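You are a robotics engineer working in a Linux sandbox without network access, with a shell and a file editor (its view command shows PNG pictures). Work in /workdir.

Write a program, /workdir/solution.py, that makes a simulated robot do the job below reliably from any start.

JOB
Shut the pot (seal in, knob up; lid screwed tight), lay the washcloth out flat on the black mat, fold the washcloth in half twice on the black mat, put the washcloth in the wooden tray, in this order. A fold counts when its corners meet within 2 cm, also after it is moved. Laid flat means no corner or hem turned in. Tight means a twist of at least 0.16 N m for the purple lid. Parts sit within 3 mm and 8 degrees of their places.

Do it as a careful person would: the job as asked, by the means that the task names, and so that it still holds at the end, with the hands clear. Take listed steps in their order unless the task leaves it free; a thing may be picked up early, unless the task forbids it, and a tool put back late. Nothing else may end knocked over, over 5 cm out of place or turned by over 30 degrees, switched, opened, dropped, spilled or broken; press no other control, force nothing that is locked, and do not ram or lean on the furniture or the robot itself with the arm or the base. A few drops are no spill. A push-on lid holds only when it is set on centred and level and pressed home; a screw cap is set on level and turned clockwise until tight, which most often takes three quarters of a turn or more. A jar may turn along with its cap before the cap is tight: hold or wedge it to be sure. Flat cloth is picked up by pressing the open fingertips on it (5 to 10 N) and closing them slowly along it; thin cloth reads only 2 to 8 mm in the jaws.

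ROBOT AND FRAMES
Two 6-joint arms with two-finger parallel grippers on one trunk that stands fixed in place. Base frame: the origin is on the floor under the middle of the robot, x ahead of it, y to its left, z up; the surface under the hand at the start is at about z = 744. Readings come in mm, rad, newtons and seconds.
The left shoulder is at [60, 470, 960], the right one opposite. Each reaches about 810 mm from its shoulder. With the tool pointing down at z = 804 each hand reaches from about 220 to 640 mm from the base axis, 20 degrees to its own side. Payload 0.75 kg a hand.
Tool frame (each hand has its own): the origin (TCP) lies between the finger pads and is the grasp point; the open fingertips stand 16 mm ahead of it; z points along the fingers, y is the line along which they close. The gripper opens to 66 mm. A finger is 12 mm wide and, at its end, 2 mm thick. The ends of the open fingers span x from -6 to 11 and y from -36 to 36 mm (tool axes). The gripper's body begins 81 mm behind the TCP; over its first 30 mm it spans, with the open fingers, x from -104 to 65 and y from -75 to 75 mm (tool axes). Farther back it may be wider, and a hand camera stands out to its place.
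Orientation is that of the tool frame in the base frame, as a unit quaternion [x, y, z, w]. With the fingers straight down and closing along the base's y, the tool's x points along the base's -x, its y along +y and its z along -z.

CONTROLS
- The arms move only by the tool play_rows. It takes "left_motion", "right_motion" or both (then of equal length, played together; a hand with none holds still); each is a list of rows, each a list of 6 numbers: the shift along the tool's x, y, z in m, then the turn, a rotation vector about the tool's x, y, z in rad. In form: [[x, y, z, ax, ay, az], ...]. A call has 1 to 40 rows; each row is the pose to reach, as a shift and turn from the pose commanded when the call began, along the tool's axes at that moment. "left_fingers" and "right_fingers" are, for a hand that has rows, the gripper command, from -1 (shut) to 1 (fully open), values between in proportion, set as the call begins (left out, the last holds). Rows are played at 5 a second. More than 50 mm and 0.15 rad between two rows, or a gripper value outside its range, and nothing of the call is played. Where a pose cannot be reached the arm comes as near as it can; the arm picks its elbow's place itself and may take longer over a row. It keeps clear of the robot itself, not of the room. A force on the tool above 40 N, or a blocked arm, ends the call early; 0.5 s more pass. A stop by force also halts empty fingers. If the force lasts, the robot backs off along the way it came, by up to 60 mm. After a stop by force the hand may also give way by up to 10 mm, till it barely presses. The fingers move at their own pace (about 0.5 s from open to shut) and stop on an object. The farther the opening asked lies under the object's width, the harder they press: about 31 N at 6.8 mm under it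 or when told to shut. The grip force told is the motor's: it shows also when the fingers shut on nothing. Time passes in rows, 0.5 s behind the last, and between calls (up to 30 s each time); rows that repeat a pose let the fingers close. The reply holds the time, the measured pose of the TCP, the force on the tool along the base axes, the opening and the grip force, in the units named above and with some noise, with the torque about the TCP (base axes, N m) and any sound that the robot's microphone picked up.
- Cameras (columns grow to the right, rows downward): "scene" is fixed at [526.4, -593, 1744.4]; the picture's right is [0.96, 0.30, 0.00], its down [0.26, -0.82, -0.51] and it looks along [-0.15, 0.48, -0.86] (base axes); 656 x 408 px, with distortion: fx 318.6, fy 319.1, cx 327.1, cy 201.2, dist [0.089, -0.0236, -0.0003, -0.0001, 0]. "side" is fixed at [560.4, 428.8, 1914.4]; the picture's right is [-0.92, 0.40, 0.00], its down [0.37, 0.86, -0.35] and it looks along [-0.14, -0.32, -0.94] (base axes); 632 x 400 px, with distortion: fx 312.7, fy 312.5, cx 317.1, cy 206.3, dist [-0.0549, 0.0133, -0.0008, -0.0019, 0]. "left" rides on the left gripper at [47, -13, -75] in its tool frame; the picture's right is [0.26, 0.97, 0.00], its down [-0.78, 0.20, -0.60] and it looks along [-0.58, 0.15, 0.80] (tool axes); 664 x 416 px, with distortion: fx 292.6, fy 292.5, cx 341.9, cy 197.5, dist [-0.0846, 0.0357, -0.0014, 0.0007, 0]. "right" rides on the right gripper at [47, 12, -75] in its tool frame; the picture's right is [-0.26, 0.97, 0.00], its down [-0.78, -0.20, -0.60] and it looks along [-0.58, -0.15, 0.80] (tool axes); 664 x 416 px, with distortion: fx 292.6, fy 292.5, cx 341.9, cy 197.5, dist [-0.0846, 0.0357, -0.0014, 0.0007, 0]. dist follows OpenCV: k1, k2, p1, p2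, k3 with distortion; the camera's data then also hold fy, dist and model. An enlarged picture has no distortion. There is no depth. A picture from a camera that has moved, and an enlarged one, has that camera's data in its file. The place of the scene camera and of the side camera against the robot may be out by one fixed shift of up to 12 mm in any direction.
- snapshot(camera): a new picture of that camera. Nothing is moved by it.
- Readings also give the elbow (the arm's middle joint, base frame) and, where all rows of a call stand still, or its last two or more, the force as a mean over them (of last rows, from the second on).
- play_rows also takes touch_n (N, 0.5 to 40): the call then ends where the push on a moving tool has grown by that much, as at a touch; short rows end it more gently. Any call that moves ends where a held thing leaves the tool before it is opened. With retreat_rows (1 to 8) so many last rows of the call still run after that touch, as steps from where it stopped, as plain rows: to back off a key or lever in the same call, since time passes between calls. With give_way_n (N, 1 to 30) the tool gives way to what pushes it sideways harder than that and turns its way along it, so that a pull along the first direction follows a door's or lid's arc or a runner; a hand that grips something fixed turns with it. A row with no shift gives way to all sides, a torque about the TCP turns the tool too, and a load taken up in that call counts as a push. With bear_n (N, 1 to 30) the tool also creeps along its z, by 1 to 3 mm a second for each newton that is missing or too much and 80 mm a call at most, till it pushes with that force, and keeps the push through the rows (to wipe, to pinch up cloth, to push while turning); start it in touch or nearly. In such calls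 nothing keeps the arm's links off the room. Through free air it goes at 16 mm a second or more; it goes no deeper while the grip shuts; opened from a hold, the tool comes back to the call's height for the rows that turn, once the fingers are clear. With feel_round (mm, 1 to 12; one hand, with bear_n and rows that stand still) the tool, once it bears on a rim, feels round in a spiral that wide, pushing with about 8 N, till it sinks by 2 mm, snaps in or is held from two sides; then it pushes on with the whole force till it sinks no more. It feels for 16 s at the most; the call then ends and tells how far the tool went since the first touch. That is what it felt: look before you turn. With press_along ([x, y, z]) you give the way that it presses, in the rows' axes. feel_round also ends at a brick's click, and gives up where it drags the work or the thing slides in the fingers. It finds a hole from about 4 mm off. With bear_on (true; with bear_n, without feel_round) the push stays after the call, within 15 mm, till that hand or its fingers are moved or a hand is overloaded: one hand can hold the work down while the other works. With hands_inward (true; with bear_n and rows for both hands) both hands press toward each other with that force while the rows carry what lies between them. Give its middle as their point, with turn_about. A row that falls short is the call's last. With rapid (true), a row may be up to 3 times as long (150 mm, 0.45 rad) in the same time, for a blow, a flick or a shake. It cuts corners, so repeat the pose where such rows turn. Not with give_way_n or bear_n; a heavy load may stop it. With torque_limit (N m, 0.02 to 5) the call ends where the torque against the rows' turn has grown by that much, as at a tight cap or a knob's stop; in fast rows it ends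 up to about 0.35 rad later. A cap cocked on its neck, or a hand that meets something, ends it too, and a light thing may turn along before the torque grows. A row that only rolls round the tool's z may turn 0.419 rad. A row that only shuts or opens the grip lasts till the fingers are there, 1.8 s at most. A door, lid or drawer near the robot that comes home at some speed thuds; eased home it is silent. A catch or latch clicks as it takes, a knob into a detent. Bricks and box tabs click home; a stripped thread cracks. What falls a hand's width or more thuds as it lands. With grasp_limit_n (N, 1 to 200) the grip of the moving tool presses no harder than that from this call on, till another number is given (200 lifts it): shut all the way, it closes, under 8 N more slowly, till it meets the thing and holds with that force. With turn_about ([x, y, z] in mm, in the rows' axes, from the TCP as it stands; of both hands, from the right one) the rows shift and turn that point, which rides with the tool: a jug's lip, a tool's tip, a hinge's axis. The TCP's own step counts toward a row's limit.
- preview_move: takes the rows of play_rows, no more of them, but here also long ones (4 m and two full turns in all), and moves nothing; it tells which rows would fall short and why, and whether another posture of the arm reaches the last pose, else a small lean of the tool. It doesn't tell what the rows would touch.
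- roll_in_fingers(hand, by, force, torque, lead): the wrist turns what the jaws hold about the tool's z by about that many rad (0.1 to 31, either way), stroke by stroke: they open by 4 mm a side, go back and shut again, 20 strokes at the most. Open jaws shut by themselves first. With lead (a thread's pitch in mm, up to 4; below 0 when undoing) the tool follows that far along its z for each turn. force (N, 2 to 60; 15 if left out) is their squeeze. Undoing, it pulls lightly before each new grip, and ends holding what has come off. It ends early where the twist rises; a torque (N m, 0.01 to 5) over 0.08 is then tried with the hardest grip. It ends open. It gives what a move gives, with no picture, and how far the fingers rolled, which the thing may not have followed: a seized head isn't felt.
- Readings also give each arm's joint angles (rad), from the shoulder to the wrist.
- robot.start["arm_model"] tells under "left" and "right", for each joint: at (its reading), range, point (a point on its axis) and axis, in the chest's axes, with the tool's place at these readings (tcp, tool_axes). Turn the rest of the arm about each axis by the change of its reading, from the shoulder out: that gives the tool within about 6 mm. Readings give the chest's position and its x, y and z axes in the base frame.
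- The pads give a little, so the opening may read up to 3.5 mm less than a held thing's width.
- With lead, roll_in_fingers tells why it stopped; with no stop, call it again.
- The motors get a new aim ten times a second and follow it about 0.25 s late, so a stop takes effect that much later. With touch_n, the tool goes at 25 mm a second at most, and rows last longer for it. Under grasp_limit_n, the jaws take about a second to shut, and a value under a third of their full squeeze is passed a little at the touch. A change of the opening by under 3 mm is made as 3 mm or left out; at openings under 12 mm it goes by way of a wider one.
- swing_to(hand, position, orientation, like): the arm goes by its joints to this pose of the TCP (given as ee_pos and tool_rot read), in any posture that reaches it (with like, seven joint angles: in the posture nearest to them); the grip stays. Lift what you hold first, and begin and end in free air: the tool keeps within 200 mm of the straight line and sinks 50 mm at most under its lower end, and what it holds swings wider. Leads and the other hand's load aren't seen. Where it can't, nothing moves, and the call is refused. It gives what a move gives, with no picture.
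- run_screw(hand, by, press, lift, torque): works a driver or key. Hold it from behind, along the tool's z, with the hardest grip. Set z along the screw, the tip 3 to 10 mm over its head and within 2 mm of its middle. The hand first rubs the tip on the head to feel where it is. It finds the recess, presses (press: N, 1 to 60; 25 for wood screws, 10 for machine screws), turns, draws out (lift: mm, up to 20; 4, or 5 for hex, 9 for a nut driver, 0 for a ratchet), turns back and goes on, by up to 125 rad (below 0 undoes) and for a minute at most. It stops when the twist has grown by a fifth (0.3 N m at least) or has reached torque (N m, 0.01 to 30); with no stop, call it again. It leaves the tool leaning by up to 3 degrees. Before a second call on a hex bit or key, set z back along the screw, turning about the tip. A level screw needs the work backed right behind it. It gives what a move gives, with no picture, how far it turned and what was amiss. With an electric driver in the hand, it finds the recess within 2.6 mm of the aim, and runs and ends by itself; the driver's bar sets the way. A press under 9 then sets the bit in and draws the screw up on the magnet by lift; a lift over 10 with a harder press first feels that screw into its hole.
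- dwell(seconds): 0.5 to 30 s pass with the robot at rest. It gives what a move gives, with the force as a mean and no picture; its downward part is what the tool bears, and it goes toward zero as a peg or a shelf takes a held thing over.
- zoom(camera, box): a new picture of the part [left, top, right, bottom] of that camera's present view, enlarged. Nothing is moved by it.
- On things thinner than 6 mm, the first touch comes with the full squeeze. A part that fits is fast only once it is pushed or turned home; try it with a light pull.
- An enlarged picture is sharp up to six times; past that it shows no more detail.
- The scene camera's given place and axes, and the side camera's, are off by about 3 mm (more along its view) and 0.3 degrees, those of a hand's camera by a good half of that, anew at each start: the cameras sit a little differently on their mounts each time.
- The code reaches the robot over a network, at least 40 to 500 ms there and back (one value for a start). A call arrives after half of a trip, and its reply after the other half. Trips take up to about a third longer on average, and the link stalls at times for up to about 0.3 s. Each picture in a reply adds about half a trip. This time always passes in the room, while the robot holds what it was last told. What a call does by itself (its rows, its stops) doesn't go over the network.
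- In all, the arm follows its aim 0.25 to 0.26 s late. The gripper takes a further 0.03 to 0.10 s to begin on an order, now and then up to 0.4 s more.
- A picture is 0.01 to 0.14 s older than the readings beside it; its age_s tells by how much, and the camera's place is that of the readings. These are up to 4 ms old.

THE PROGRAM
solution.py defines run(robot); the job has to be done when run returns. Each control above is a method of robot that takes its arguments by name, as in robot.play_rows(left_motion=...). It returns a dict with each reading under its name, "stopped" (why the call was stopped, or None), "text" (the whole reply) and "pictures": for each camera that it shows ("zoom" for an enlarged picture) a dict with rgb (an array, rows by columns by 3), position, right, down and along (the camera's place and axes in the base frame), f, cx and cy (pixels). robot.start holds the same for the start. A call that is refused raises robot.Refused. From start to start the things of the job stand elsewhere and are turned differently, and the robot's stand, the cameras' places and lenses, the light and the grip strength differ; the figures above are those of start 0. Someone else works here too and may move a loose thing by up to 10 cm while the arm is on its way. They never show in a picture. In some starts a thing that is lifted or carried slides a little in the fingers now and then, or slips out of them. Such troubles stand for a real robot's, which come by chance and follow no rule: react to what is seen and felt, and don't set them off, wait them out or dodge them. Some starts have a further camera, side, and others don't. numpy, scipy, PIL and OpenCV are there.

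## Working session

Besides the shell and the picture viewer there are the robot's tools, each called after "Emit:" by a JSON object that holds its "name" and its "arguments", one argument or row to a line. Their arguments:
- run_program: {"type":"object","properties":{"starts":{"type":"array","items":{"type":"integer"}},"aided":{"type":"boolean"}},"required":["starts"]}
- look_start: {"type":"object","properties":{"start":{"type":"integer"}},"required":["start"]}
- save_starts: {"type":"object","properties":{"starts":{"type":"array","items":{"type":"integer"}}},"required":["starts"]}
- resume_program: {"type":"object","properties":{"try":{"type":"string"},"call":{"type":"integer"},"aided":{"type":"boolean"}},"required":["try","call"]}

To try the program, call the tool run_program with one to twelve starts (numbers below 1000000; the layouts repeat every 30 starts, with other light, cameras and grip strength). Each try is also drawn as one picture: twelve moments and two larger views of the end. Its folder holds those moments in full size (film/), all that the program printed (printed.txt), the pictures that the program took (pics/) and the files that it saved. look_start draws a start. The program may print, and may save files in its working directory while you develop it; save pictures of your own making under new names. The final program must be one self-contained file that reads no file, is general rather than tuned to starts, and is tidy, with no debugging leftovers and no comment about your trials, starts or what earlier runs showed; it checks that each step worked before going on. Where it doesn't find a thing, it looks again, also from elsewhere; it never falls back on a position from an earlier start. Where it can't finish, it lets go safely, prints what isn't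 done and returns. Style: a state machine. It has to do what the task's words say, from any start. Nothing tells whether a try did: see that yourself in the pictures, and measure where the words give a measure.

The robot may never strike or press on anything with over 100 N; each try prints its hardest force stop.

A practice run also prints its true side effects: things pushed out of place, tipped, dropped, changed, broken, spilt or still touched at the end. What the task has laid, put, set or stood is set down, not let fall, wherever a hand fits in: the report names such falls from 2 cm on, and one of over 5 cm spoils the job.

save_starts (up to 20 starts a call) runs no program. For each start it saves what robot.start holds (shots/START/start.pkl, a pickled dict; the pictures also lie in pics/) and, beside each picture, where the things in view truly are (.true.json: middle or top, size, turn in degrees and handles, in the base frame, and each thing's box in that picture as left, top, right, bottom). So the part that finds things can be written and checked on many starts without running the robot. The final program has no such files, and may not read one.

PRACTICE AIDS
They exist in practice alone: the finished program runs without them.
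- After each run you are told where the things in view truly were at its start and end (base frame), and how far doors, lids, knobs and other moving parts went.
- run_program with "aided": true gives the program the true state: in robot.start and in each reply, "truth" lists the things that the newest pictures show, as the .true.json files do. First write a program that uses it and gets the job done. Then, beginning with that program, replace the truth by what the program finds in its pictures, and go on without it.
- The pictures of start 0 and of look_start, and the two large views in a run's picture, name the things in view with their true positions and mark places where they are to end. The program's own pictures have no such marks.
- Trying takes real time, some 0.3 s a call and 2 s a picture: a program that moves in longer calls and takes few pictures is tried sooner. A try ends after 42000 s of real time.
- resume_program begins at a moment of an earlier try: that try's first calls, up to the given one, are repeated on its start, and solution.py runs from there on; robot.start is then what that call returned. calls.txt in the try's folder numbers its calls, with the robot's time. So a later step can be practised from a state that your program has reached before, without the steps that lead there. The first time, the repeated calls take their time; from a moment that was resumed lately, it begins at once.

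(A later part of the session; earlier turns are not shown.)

View /workdir/viz/a.png

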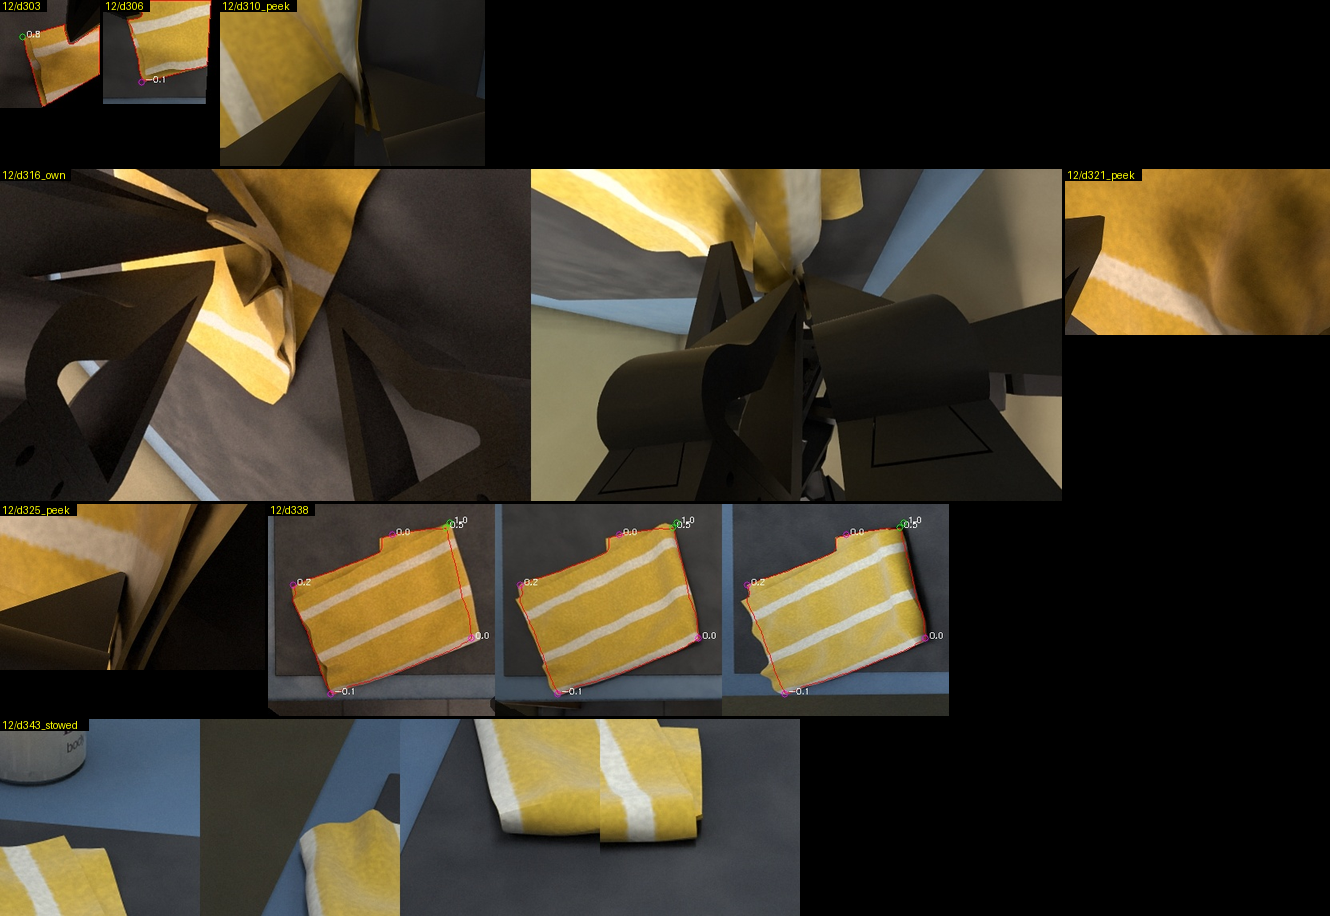

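```bash
cd /workdir && ls && wc -l src/*.py
```

```text
__pycache__
build
exp
lg
mk
old
pics
queue.txt
runs
sh
shots
show
solution.py
src
src_ctx11
src_ctx13
src_ctx15
src_ctx16
src_ctx8
start0
tools
v
viz
   111 src/10_geometry.py
   201 src/20_picture.py
   323 src/30_arm.py
    79 src/40_survey.py
    89 src/50_rounds.py
   220 src/55_pot.py
   245 src/60_clothview.py
    33 src/62_tray.py
   272 src/70_hand.py
   401 src/75_cloth.py
   156 src/90_main.py
   139 src/dev.py
  2269 total
```

```bash
cd /workdir && cat src/75_cloth.py
```

```text
class ClothWork:
    """Spreads, folds and stows the cloth."""

    LEFTWARDS = np.pi / 2
    NEARER, RIGHTWARDS = np.array([-1.0, 0.0]), np.array([0.0, -1.0])

    def __init__(self, rig, mat, pot):
        self.rig, self.mat, self.pot = rig, mat, pot
        self.hands = Hands(rig)
        self.left, self.right = self.hands.both
        self.lead, self.helper = self.hands.both
        self.view = self.sheet = self.hem = self.tail = self.tail_place = self.tray = None
        self.hanging, self.misses = 0.0, 0
        self.tried = []

    def see(self, cameras, centre, half, z=CLOTH_Z):
        """The cloth round centre, as these cameras show it from where they are."""
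        plan = Plan(centre, half, 1.0 if np.max(half) < 160 else 1.5)
        box = at_height(plan.xy[::10, ::10].reshape(-1, 2), z)
        view = ClothView(plan, [self.rig.look_at(camera, box) for camera in cameras], z)
        log_cloth(self.rig)  # DEV
        return view

    def watch(self, hands, centre, half, z=CLOTH_Z):
        """The cloth round centre, seen from above by these hands and by the scene camera."""
        arms = [hand.arm for hand in hands]
        self.rig.move({arm: [lifted(arm, 860), halfway(arm, lifted(arm, 860), watch_pose(arm, centre)),
                             watch_pose(arm, centre)] for arm in arms},
                      speed=200, rest=2, openings={arm: FULL_OPENING for arm in arms})
        view = self.see([arm.name for arm in arms] + ["scene"], centre, half, z)
        if not view.found:
            raise Trouble("the cloth is not where it was")
        return view

    def locate(self):
        """Where the cloth lies, roughly."""
        park(self.rig)
        scene = self.rig.look("scene")
        self.mat = find_mat(scene) or self.mat
        plan = Plan(self.mat.place([30, 0]), [280, 620], 3)
        view = ClothView(plan, [scene])
        for arm, side in ((self.rig.left, 380), (self.rig.right, -380), (self.rig.left, 0)):
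            if not view.found:
                self.rig.move({arm: watch_pose(arm, self.mat.place([0, side]))}, speed=200, rest=2)
                view = ClothView(plan, [self.rig.look(arm.name)])
        if not view.found:
            raise Trouble("the cloth was not found")
        return view.middle

    def look(self, centre=None, half=260):
        centre = self.locate() if centre is None else centre
        hands = [hand for hand in self.hands.both if hand.arm.side * centre[1] > -200]
        self.view = self.watch(hands, centre, half)
        self.sheet = Sheet(self.view)

    def floor(self, spot):
        """The height of what the cloth lies on at this spot, over the mat's."""
        if self.tray is not None and (np.abs(self.tray.local(spot.place)) < TRAY_HALF).all():
            return TRAY_FLOOR_Z - MAT_Z
        on_mat = any(self.mat.holds(spot.place + depth * spot.inward, -3) for depth in (-8, Hand.SCOOP_DEPTH))
        return 0.0 if on_mat else TABLE_Z - MAT_Z

    def look_closely(self, spots, plan, z=CLOTH_Z):
        """Brings each hand over its spot, as plan(hand, spot) tells; returns the spots as they show from there."""
        self.hands.hover({hand: plan(hand, spot) for hand, spot in spots.items()})
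        seen = {}
        for hand, spot in spots.items():
            view = self.see([hand.arm.name], spot.place + 20 * spot.inward, 80, z)
            seen[hand] = spot.seen_in(view) if view.found else None
            if seen[hand] is None:
                raise Trouble("from close by the cloth does not look as it did")
            log("  close look", hand.arm.name, spot.place, seen[hand].place - spot.place, "err", corner_error(self.rig, seen[hand].place))  # DEV
        return seen

    def take(self, spots, plan, z=CLOTH_Z):
        """Pinches each hand's spot as plan(hand, spot) tells, after a close look; returns the spots as seen then."""
        spots, empty = dict(spots), list(spots)
        for self.misses in range(3):
            spots.update(self.look_closely({hand: spots[hand] for hand in empty}, plan, z))
            self.hands.pinch({hand: plan(hand, spots[hand]) for hand in empty})
            empty = [hand for hand in empty if not hand.holds]
            if not empty:
                self.misses = 0
                return spots
            self.hands.release(empty)
        self.misses = 0
        raise Trouble("the fingers closed on nothing")

    def take_tip(self, hand, corner, way):
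        """Scoops a corner by as little as will hold, since a deep scoop may double its tip over."""
        def plan(hand, corner):
            return hand.plan_scoop(corner.tip, self.floor(corner), (way,), Hand.FULL_DEPTH if self.misses else Hand.TIP_DEPTH)

        return self.take({hand: corner}, plan)[hand]

    def edges(self):
        """Places to pick the cloth up by. Best is a hem beside a corner: it then hangs with one corner lowest."""
        view, choices = self.view, []
        for corner in view.true_corners:
            for way, run in zip((1, -1), corner.hems):
                if run >= 54:
                    distance = min(run - 12, 78)
                    choices.append((400 + 50 * corner.score + distance, Edge(corner.view, corner.index + way * distance // 2)))
        for index in range(0, len(view.outline), 8):
            beside = view.along(index, np.arange(-24, 25, 4))
            if view.clear[index] and all(length(corner.place - beside[6]) > 50 for corner in view.corners):
                choices.append((length(beside[6] - view.middle) - 12 * fit_line(beside)[2], Edge(view, index)))
        return [edge for _, edge in sorted(choices, key=lambda choice: -choice[0])
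                if length(edge.place - self.pot[:2]) > 75 and all(length(edge.place - p) > 25 for p in self.tried[-3:])]

    def pick_up(self):
        """Takes the cloth by an edge, with the hand that leans least for it, and lifts it clear."""
        def plan(hand, edge):
            return hand.plan_scoop(edge, self.floor(edge), depth=Hand.FULL_DEPTH)

        for edge in self.edges():
            pinches = {hand: plan(hand, edge) for hand in self.hands.both}
            leans = {hand: length(pinch.stance[4:]) for hand, pinch in pinches.items() if pinch is not None}
            if leans:
                break
        else:
            raise Trouble("the cloth is out of reach")
        self.tried.append(edge.place)
        self.lead, self.helper = self.hands.both[::1 if min(leans, key=leans.get) is self.left else -1]
        park(self.rig, [self.helper.arm])
        self.take({self.lead: edge}, plan)
        self.hands.carry([self.hands.raised([self.lead], 60),
                          {self.lead: stance(self.view.middle, 400, self.lead.stance[3])}], 180)

    def trail(self):
        """Lets the cloth hang and drags it over the mat, so that its lowest corner trails flat before the other hand.

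        Returns whether it hung long enough to be stretched between that corner and the hand."""
        hand, eye, side = self.lead, self.helper.arm, self.lead.arm.side
        x, y = self.mat.centre
        place = np.array([x - 110, y / 2 + side * 60])
        self.hands.carry([{hand: stance(place, 450, hand.arm.azimuth(place))}], 180)
        self.rig.move({eye: aim_pose(eye, eye.shoulder + [230, side * 40, -10], hand.place - 260 * UP)}, speed=200, rest=2)
        self.hanging = hanging = hanging_length(self.rig.look(eye.name), hand.place)
        log("HANG", hand.arm.name, self.hanging, hang_truth(self.rig, hand.place))  # DEV
        if hanging < 120:
            raise Trouble("the cloth does not hang from the hand")
        park(self.rig, [eye])
        self.tail_place = np.array([np.clip(x - 140, 350, 420), np.clip(-side * 60, y - 110, y + 110)])
        way = heading(side * np.arcsin(min((170 + side * (y - self.tail_place[1])) / 360, 0.7)))

        def dragged(distance, z):
            return {hand: stance(self.tail_place + distance * way, z, hand.stance[3])}

        self.hands.carry([dragged(-130, hanging + 30)], 180, rest=3)
        self.hands.carry([dragged(10, hanging - 45), dragged(hanging - 50, 90), dragged(hanging - 10, 20)])
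        return hanging > 285

    def stretch(self):
        """Takes the trailing corner too and drags the cloth sideways on, so that a neighbouring corner trails."""
        head, hands = self.lead.place[:2], self.hands
        view = self.watch([self.helper], 0.8 * self.tail_place + 0.2 * head, 190)
        ends = [corner for corner in view.true_corners + view.corners
                if length(corner.place - head) > np.linalg.norm(view.outline - head, axis=1).max() - 20]
        if not ends:
            raise Trouble("no corner trails")
        self.tail = self.take_tip(self.helper, ends[0], self.lead.arm.side)
        span = self.left.stance[:2] - self.right.stance[:2]
        width, turned = max(length(span), self.hanging - 20), self.LEFTWARDS - bearing(span)
        yaws = {self.lead: self.lead.stance[3] + turned, self.helper: self.helper.stance[3]}
        x, y = np.clip(self.mat.centre[0] - 220, 265, 330), self.mat.centre[1] - 5

        def dragged(distance, z):
            return {hand: stance([x + distance, y + hand.arm.side * width / 2], z, yaw) for hand, yaw in yaws.items()}

        hands.carry([hands.raised(yaws, 180), dragged(0, 280)], rest=4)
        hands.carry([dragged(120, 185), dragged(300, 70), dragged(340, 20)])
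        hands.release([self.lead])

    def take_neighbour(self):
        """Takes the corner that now trails; the stripes tell which hem joins it to the one that is held."""
        held, side = self.helper.place[:2], self.lead.arm.side
        view = self.watch([self.lead], held + [-170, side * 150], 200)
        corners = [corner for corner in view.true_corners + view.corners
                   if 190 < length(corner.place - held) < 310 and (corner.legs @ unit(held - corner.place)).max() > 0.75]
        if not corners:
            raise Trouble("no second corner trails")
        corner = min(corners, key=lambda corner: corner.place[0] - 60 * corner.score)
        corner = self.take_tip(self.lead, corner, -side)
        leg = corner.leg_along(held - corner.place)
        tail_leg = self.tail.striped if leg == corner.striped else 1 - self.tail.striped
        self.hem = Hem({self.lead: corner, self.helper: self.tail},
                       {self.lead: corner.legs[leg], self.helper: self.tail.legs[tail_leg]})

    def take_hem(self):
        """Takes a hem of a cloth that lies nearly open, beside its best two corners; False if none is within reach."""
        def way(hand, corner):
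            return corner.leg_along(hand.arm.side * (b.place - a.place))

        def plan(hand, corner):
            spot = corner.beside(way(hand, corner))
            turn_of_hand = -np.sign(across(hand.arm.side * (b.place - a.place)) @ corner.inward)
            return hand.plan_scoop(spot, self.floor(spot), (turn_of_hand,), Hand.SCOOP_DEPTH + 3 * self.misses)

        def cost(pair):
            a, b = pair
            return nearness * (a.place[0] + b.place[0]) + 0.02 * (b.place[1] - a.place[1]) + sum(c.score < 0.45 for c in pair) * 3

        whole = self.sheet.measures(CLOTH_SIDE, CLOTH_SIDE, 13, 12, 25)
        nearness = 0.02 if whole and max(self.sheet.far_left.gap, self.sheet.far_right.gap) < 8 else -0.02
        corners = self.sheet.corners if self.sheet.measures(CLOTH_SIDE, CLOTH_SIDE, 25, 20, 25) else self.view.true_corners
        pairs = [(a, b) for a in corners for b in corners
                 if 235 < length(a.place - b.place) < CLOTH_SIDE + 20 and a.place[1] > b.place[1] - 20]
        for a, b in sorted(pairs, key=cost):
            if plan(self.left, a) is not None and plan(self.right, b) is not None:
                taken = self.take({self.left: a, self.right: b}, plan)
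                self.hem = Hem(taken, {hand: corner.legs[way(hand, corner)] for hand, corner in taken.items()})
                return True
        return False

    @property
    def flat_place(self):
        """Where the middle of the open cloth is to lie: on the mat, and within both hands' reach."""
        return np.maximum(self.mat.centre - 45, [470, 0])

    def lay(self):
        """Lets the cloth hang by its hem and draws it flat over the mat, towards the robot."""
        hem, (x, y) = self.hem, self.flat_place
        near = x - CLOTH_SIDE / 2 + Hand.SCOOP_DEPTH
        far = min(near + 370, 735)

        def at(x, z, flips=Hem.HANGING):
            return hem.stances(np.array([x, y]), z, self.LEFTWARDS, flips)

        self.hands.carry([self.hands.raised(self.hands.both, 120), at(x, 310), at(far, 320)], rest=5)
        show_hands(self.rig, "hem", 200)  # DEV
        self.hands.carry([at(far - 10, 280), at(far - 80, 235), at(near + 50, 55, hem.trailing()),
                          at(near, 8, hem.trailing())], 130)
        self.hands.lay_corners(self.hands.both, self.NEARER, 5)
        self.look(self.flat_place, 210)

    @property
    def lies_flat(self):
        """Whether the cloth lies open on the mat, square to the robot, with no corner or hem turned in."""
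        return (self.sheet.measures(CLOTH_SIDE, CLOTH_SIDE, 13, 12, 8) and abs(self.sheet.turn) < 0.3
                and self.lies_on_mat and length(self.sheet.middle - self.flat_place) < 75)

    @property
    def lies_on_mat(self):
        return all(self.mat.holds(place, -3) for place in self.sheet.places)

    @property
    def lies_halved(self):
        return self.sheet.measures(CLOTH_SIDE / 2, CLOTH_SIDE, 12, 10, 12) and abs(self.sheet.turn) < 0.3

    @property
    def lies_quartered(self):
        return self.sheet.measures(CLOTH_SIDE / 2, CLOTH_SIDE / 2, 18, 14, 14)

    def lay_fold(self, end, way):
        """Lifts the ridge that both hands hold, so that the halves hang together, and draws them along way to end."""
        hands, run = self.hands, 195
        span = self.left.stance[:2] - self.right.stance[:2]
        turned = wrap(bearing(way) - np.pi / 2 - bearing(span), np.pi)
        axis, first = heading(bearing(span) + turned), {hand: hand.stance for hand in hands.both}

        def at(back, z):
            return {hand: stance(end - back * way + hand.arm.side * length(span) / 2 * axis, z, start[3] + turned, start[4:])
                    for hand, start in first.items()}

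        hands.carry([hands.raised(first, 60), hands.raised(first, 175), at(run, 175)], 120, rest=4)
        show_hands(self.rig, "hang", 130); rel(self.rig, "hang")  # DEV
        hands.carry([at(run - 10, 135), at(run - 60, 98), at(45, 42), at(0, 14)], 100, rest=2)
        hands.release(hands.both)

    def fold_once(self):
        """Pinches up the middle of both side hems and lays the fold towards the robot."""
        sheet = self.sheet
        rel(self.rig, "flat")  # DEV
        spots = {self.left: Spot.between(sheet.far_left, sheet.near_left),
                 self.right: Spot.between(sheet.near_right, sheet.far_right)}
        self.take({hand: Spot(spot.place + F['bias'] * self.NEARER, spot.inward) for hand, spot in spots.items()},
                  lambda hand, spot: hand.plan_ridge(spot, 12, 1.5, 1))
        end = np.array([max(self.mat.centre[0] - 185, 330), self.mat.centre[1] - 55])
        self.lay_fold(end, self.NEARER)
        self.look(end - 60 * self.NEARER, [140, 210])
        rel(self.rig, "fold1"); shots(self.rig, "fold1", self.sheet.places)  # DEV
        if not (self.lies_halved and self.lies_on_mat):
            raise Trouble("the first fold is not neat")

    def fold_twice(self):
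        """Lets the strip hang by its left end, trails its tail over the mat, and brings that end back on top of it.

        The strip is turned a little on the way, so that the new fold comes to face the tray."""
        hands, far, near = self.hands, self.left, self.right

        def plan(hand, corner):
            if hand is far:
                return hand.plan_scoop(corner.beside(corner.leg_along(self.NEARER)), 0.0, (1,))
            spot = corner.beside(corner.leg_along(self.RIGHTWARDS), F['sa'] + 6 * self.misses)
            return hand.plan_scoop(spot, 0.0, (1,), F['sd'] + 2 * self.misses, F['sl'], F['sp'])

        rel(self.rig, "start")  # DEV
        corners = self.look_closely({far: self.sheet.far_left}, plan, CLOTH_Z + CLOTH_THICKNESS)
        corners.update(self.take({near: self.sheet.near_left}, plan, CLOTH_Z + CLOTH_THICKNESS))
        span = corners[far].place - corners[near].place
        start = Rectangle(corners[far].place, bearing(span))
        hands.slip_under(far, near, Rectangle(corners[near].place, start.yaw), length(span))
        rel(self.rig, "pinched")  # DEV
        first = {hand: hand.stance for hand in corners}

        def at(end, back, z, lean=0.45):
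            """The held end, this far back from where end has its open corner."""
            sag = {far: 0.0, near: F['dz'] * np.clip((z - 60) / 100, 0, 1)}
            leans = {far: np.array([0.0, -lean]), near: np.array([0.3, 0.45])}
            return {hand: stance(end.place(start.local(held[:2]) - [0, back]), z + sag[hand],
                                 held[3] + end.yaw - start.yaw, leans[hand] @ end.axes) for hand, held in first.items()}

        middle = np.maximum(self.mat.centre - [105, 105], [400, -20])
        tail = Rectangle(Rectangle(middle, F['phi']).place([CLOTH_SIDE / 4, CLOTH_SIDE / 4]), F['phi'])
        hands.carry([at(start, 30, 130), at(tail, -F['D'], 305)], 130, rest=5)
        rel(self.rig, "hang"); show_hands(self.rig, "hang", 130)  # DEV
        hands.carry([at(tail, 10 - F['D'], 272), at(tail, 80 - F['D'], 228), at(tail, F['turn'], F['zt'])], 110, rest=2)
        hands.carry([at(tail, 130, 138), at(tail, 85, 108)], 100, rest=2)
        rel(self.rig, "tail")  # DEV
        dump('own', np.hstack([self.rig.look(n).rgb for n in (LEFT, RIGHT)]))  # DEV
        tail = self.find_tail(tail)
        if F['stop']: raise Halt()  # DEV
        tail = Rectangle(tail.place([F['out'], -F['back']]), tail.yaw)
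        hands.carry([at(tail, 45, 62), at(tail, 15, 28, F['l1']), at(tail, 0, F['zend'], F['l2'])], 80, rest=2)
        rel(self.rig, "placed")  # DEV
        hands.lay_corners([near], -tail.axes[0], F['zb'])
        hands.slip_out(far, tail.axes[1])
        self.look(tail.place([-CLOTH_SIDE / 4, -CLOTH_SIDE / 4]), 150)
        rel(self.rig, "fold2"); shots(self.rig, "fold2", self.sheet.places)  # DEV
        if F['iron']:
            corner = self.sheet.far_left
            park(self.rig, [near.arm])
            hands.pat(far, corner.place + F['ia'] * corner.inward, corner.inward)
            self.look(self.sheet.middle, 150)
            rel(self.rig, "ironed"); shots(self.rig, "ironed", self.sheet.places)  # DEV
        if F['lax']: log("  neat", self.lies_quartered, self.lies_on_mat); return  # DEV
        if not (self.lies_quartered and self.lies_on_mat):
            raise Trouble("the second fold is not neat")

    def find_tail(self, tail):
        """The open corner of the strip's tail, midway between the tips of its two layers.

        The left hand sees it from under the end that it holds."""
        view = self.see([LEFT], tail.place([-15, -15]), 110, CLOTH_Z + CLOTH_THICKNESS)
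        corners = [corner for corner in view.corners
                   if length(corner.place - tail.centre) < 75 and corner.inward @ unit(-tail.axes.sum(axis=0)) > 0.75]
        if not corners:
            log("TAIL not seen")  # DEV
            return tail
        rough = max(corners, key=lambda corner: corner.place @ tail.axes.sum(axis=0))
        hem, edge = (fit_line(view.along(rough.index, way * np.arange(18, reach, 2)))[1] for way, reach in ((1, 44), (-1, 70)))
        yaw = bearing(across(edge) - 0.5 * hem)
        near = view.along(rough.index, np.arange(-36, 37, 2))
        tips = [near[np.argmax(near @ heading(yaw + slant))] for slant in (0.3, np.pi / 2 - 0.3)]
        log("TAIL off plan", tail.local(np.mean(tips, axis=0)), "turn", np.degrees(wrap(np.array([bearing(across(edge)), bearing(-hem)]) - tail.yaw)), "notch", tips[1] - tips[0], "at", np.mean(tips, axis=0))  # DEV
        return Rectangle(np.mean(tips, axis=0), tail.yaw + np.clip(wrap(yaw - tail.yaw), -0.25, 0.25))

    def find_tray(self):
        pictures = [self.rig.look("scene")]
        if self.right.pinch is None:
            arm = self.rig.right
            self.rig.move({arm: watch_pose(arm, self.mat.place([20, -380]))}, speed=200, rest=2)
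            pictures.append(self.rig.look(arm.name))
        return find_tray(pictures, self.mat)

    def stow(self):
        """Scoops the middle of the second fold and draws the cloth, low, over the rim and into the tray."""
        hand, hands = self.right, self.hands
        park(self.rig, [self.rig.left])
        self.tray = self.find_tray()
        if self.tray is None:
            raise Trouble("the tray was not found")
        spot = self.take({hand: Spot.between(self.sheet.near_right, self.sheet.far_right)},
                         lambda hand, spot: hand.plan_scoop(spot, 0.0, (-1,), F['cd'], 3, margin=F['cm']), CLOTH_Z + 3)[hand]
        rel(self.rig, "clamped")  # DEV
        first = hand.stance
        hands.carry([{hand: first + np.r_[-distance * spot.inward, z, 0, 0, 0]} for distance, z in ((5, 15), (40, 36))], 80)
        tray = self.find_tray()
        if tray is not None and length(tray.centre - self.tray.centre) > 20:
            self.tray = tray
        end = self.tray.place([np.clip(self.tray.local(first[:2])[0], -45, 45), F['cd'] - CLOTH_SIDE / 4 - 4])

        def at(back, z):
            return {hand: stance(end + back * self.tray.axes[1], z, self.tray.yaw)}

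        hands.carry([at(210, 45), at(110, 45), at(35, 35), at(0, F['sz'])], 90, rest=2)
        rel(self.rig, "in tray")  # DEV
        hands.release([hand], F['so'])

    def check_stowed(self):
        self.view = self.watch([self.right], self.tray.centre, 190, TRAY_FLOOR_Z + 4)
        self.sheet = Sheet(self.view)
        self.tray = self.find_tray() or self.tray
        if not (np.abs(self.tray.local(self.sheet.places)) < TRAY_HALF + 8).all():
            raise Trouble("the cloth does not lie within the tray")
        rel(self.rig, "stowed"); shots(self.rig, "stowed", self.sheet.places)  # DEV
        if not self.lies_quartered:
            raise Trouble("the folds have come apart")
```

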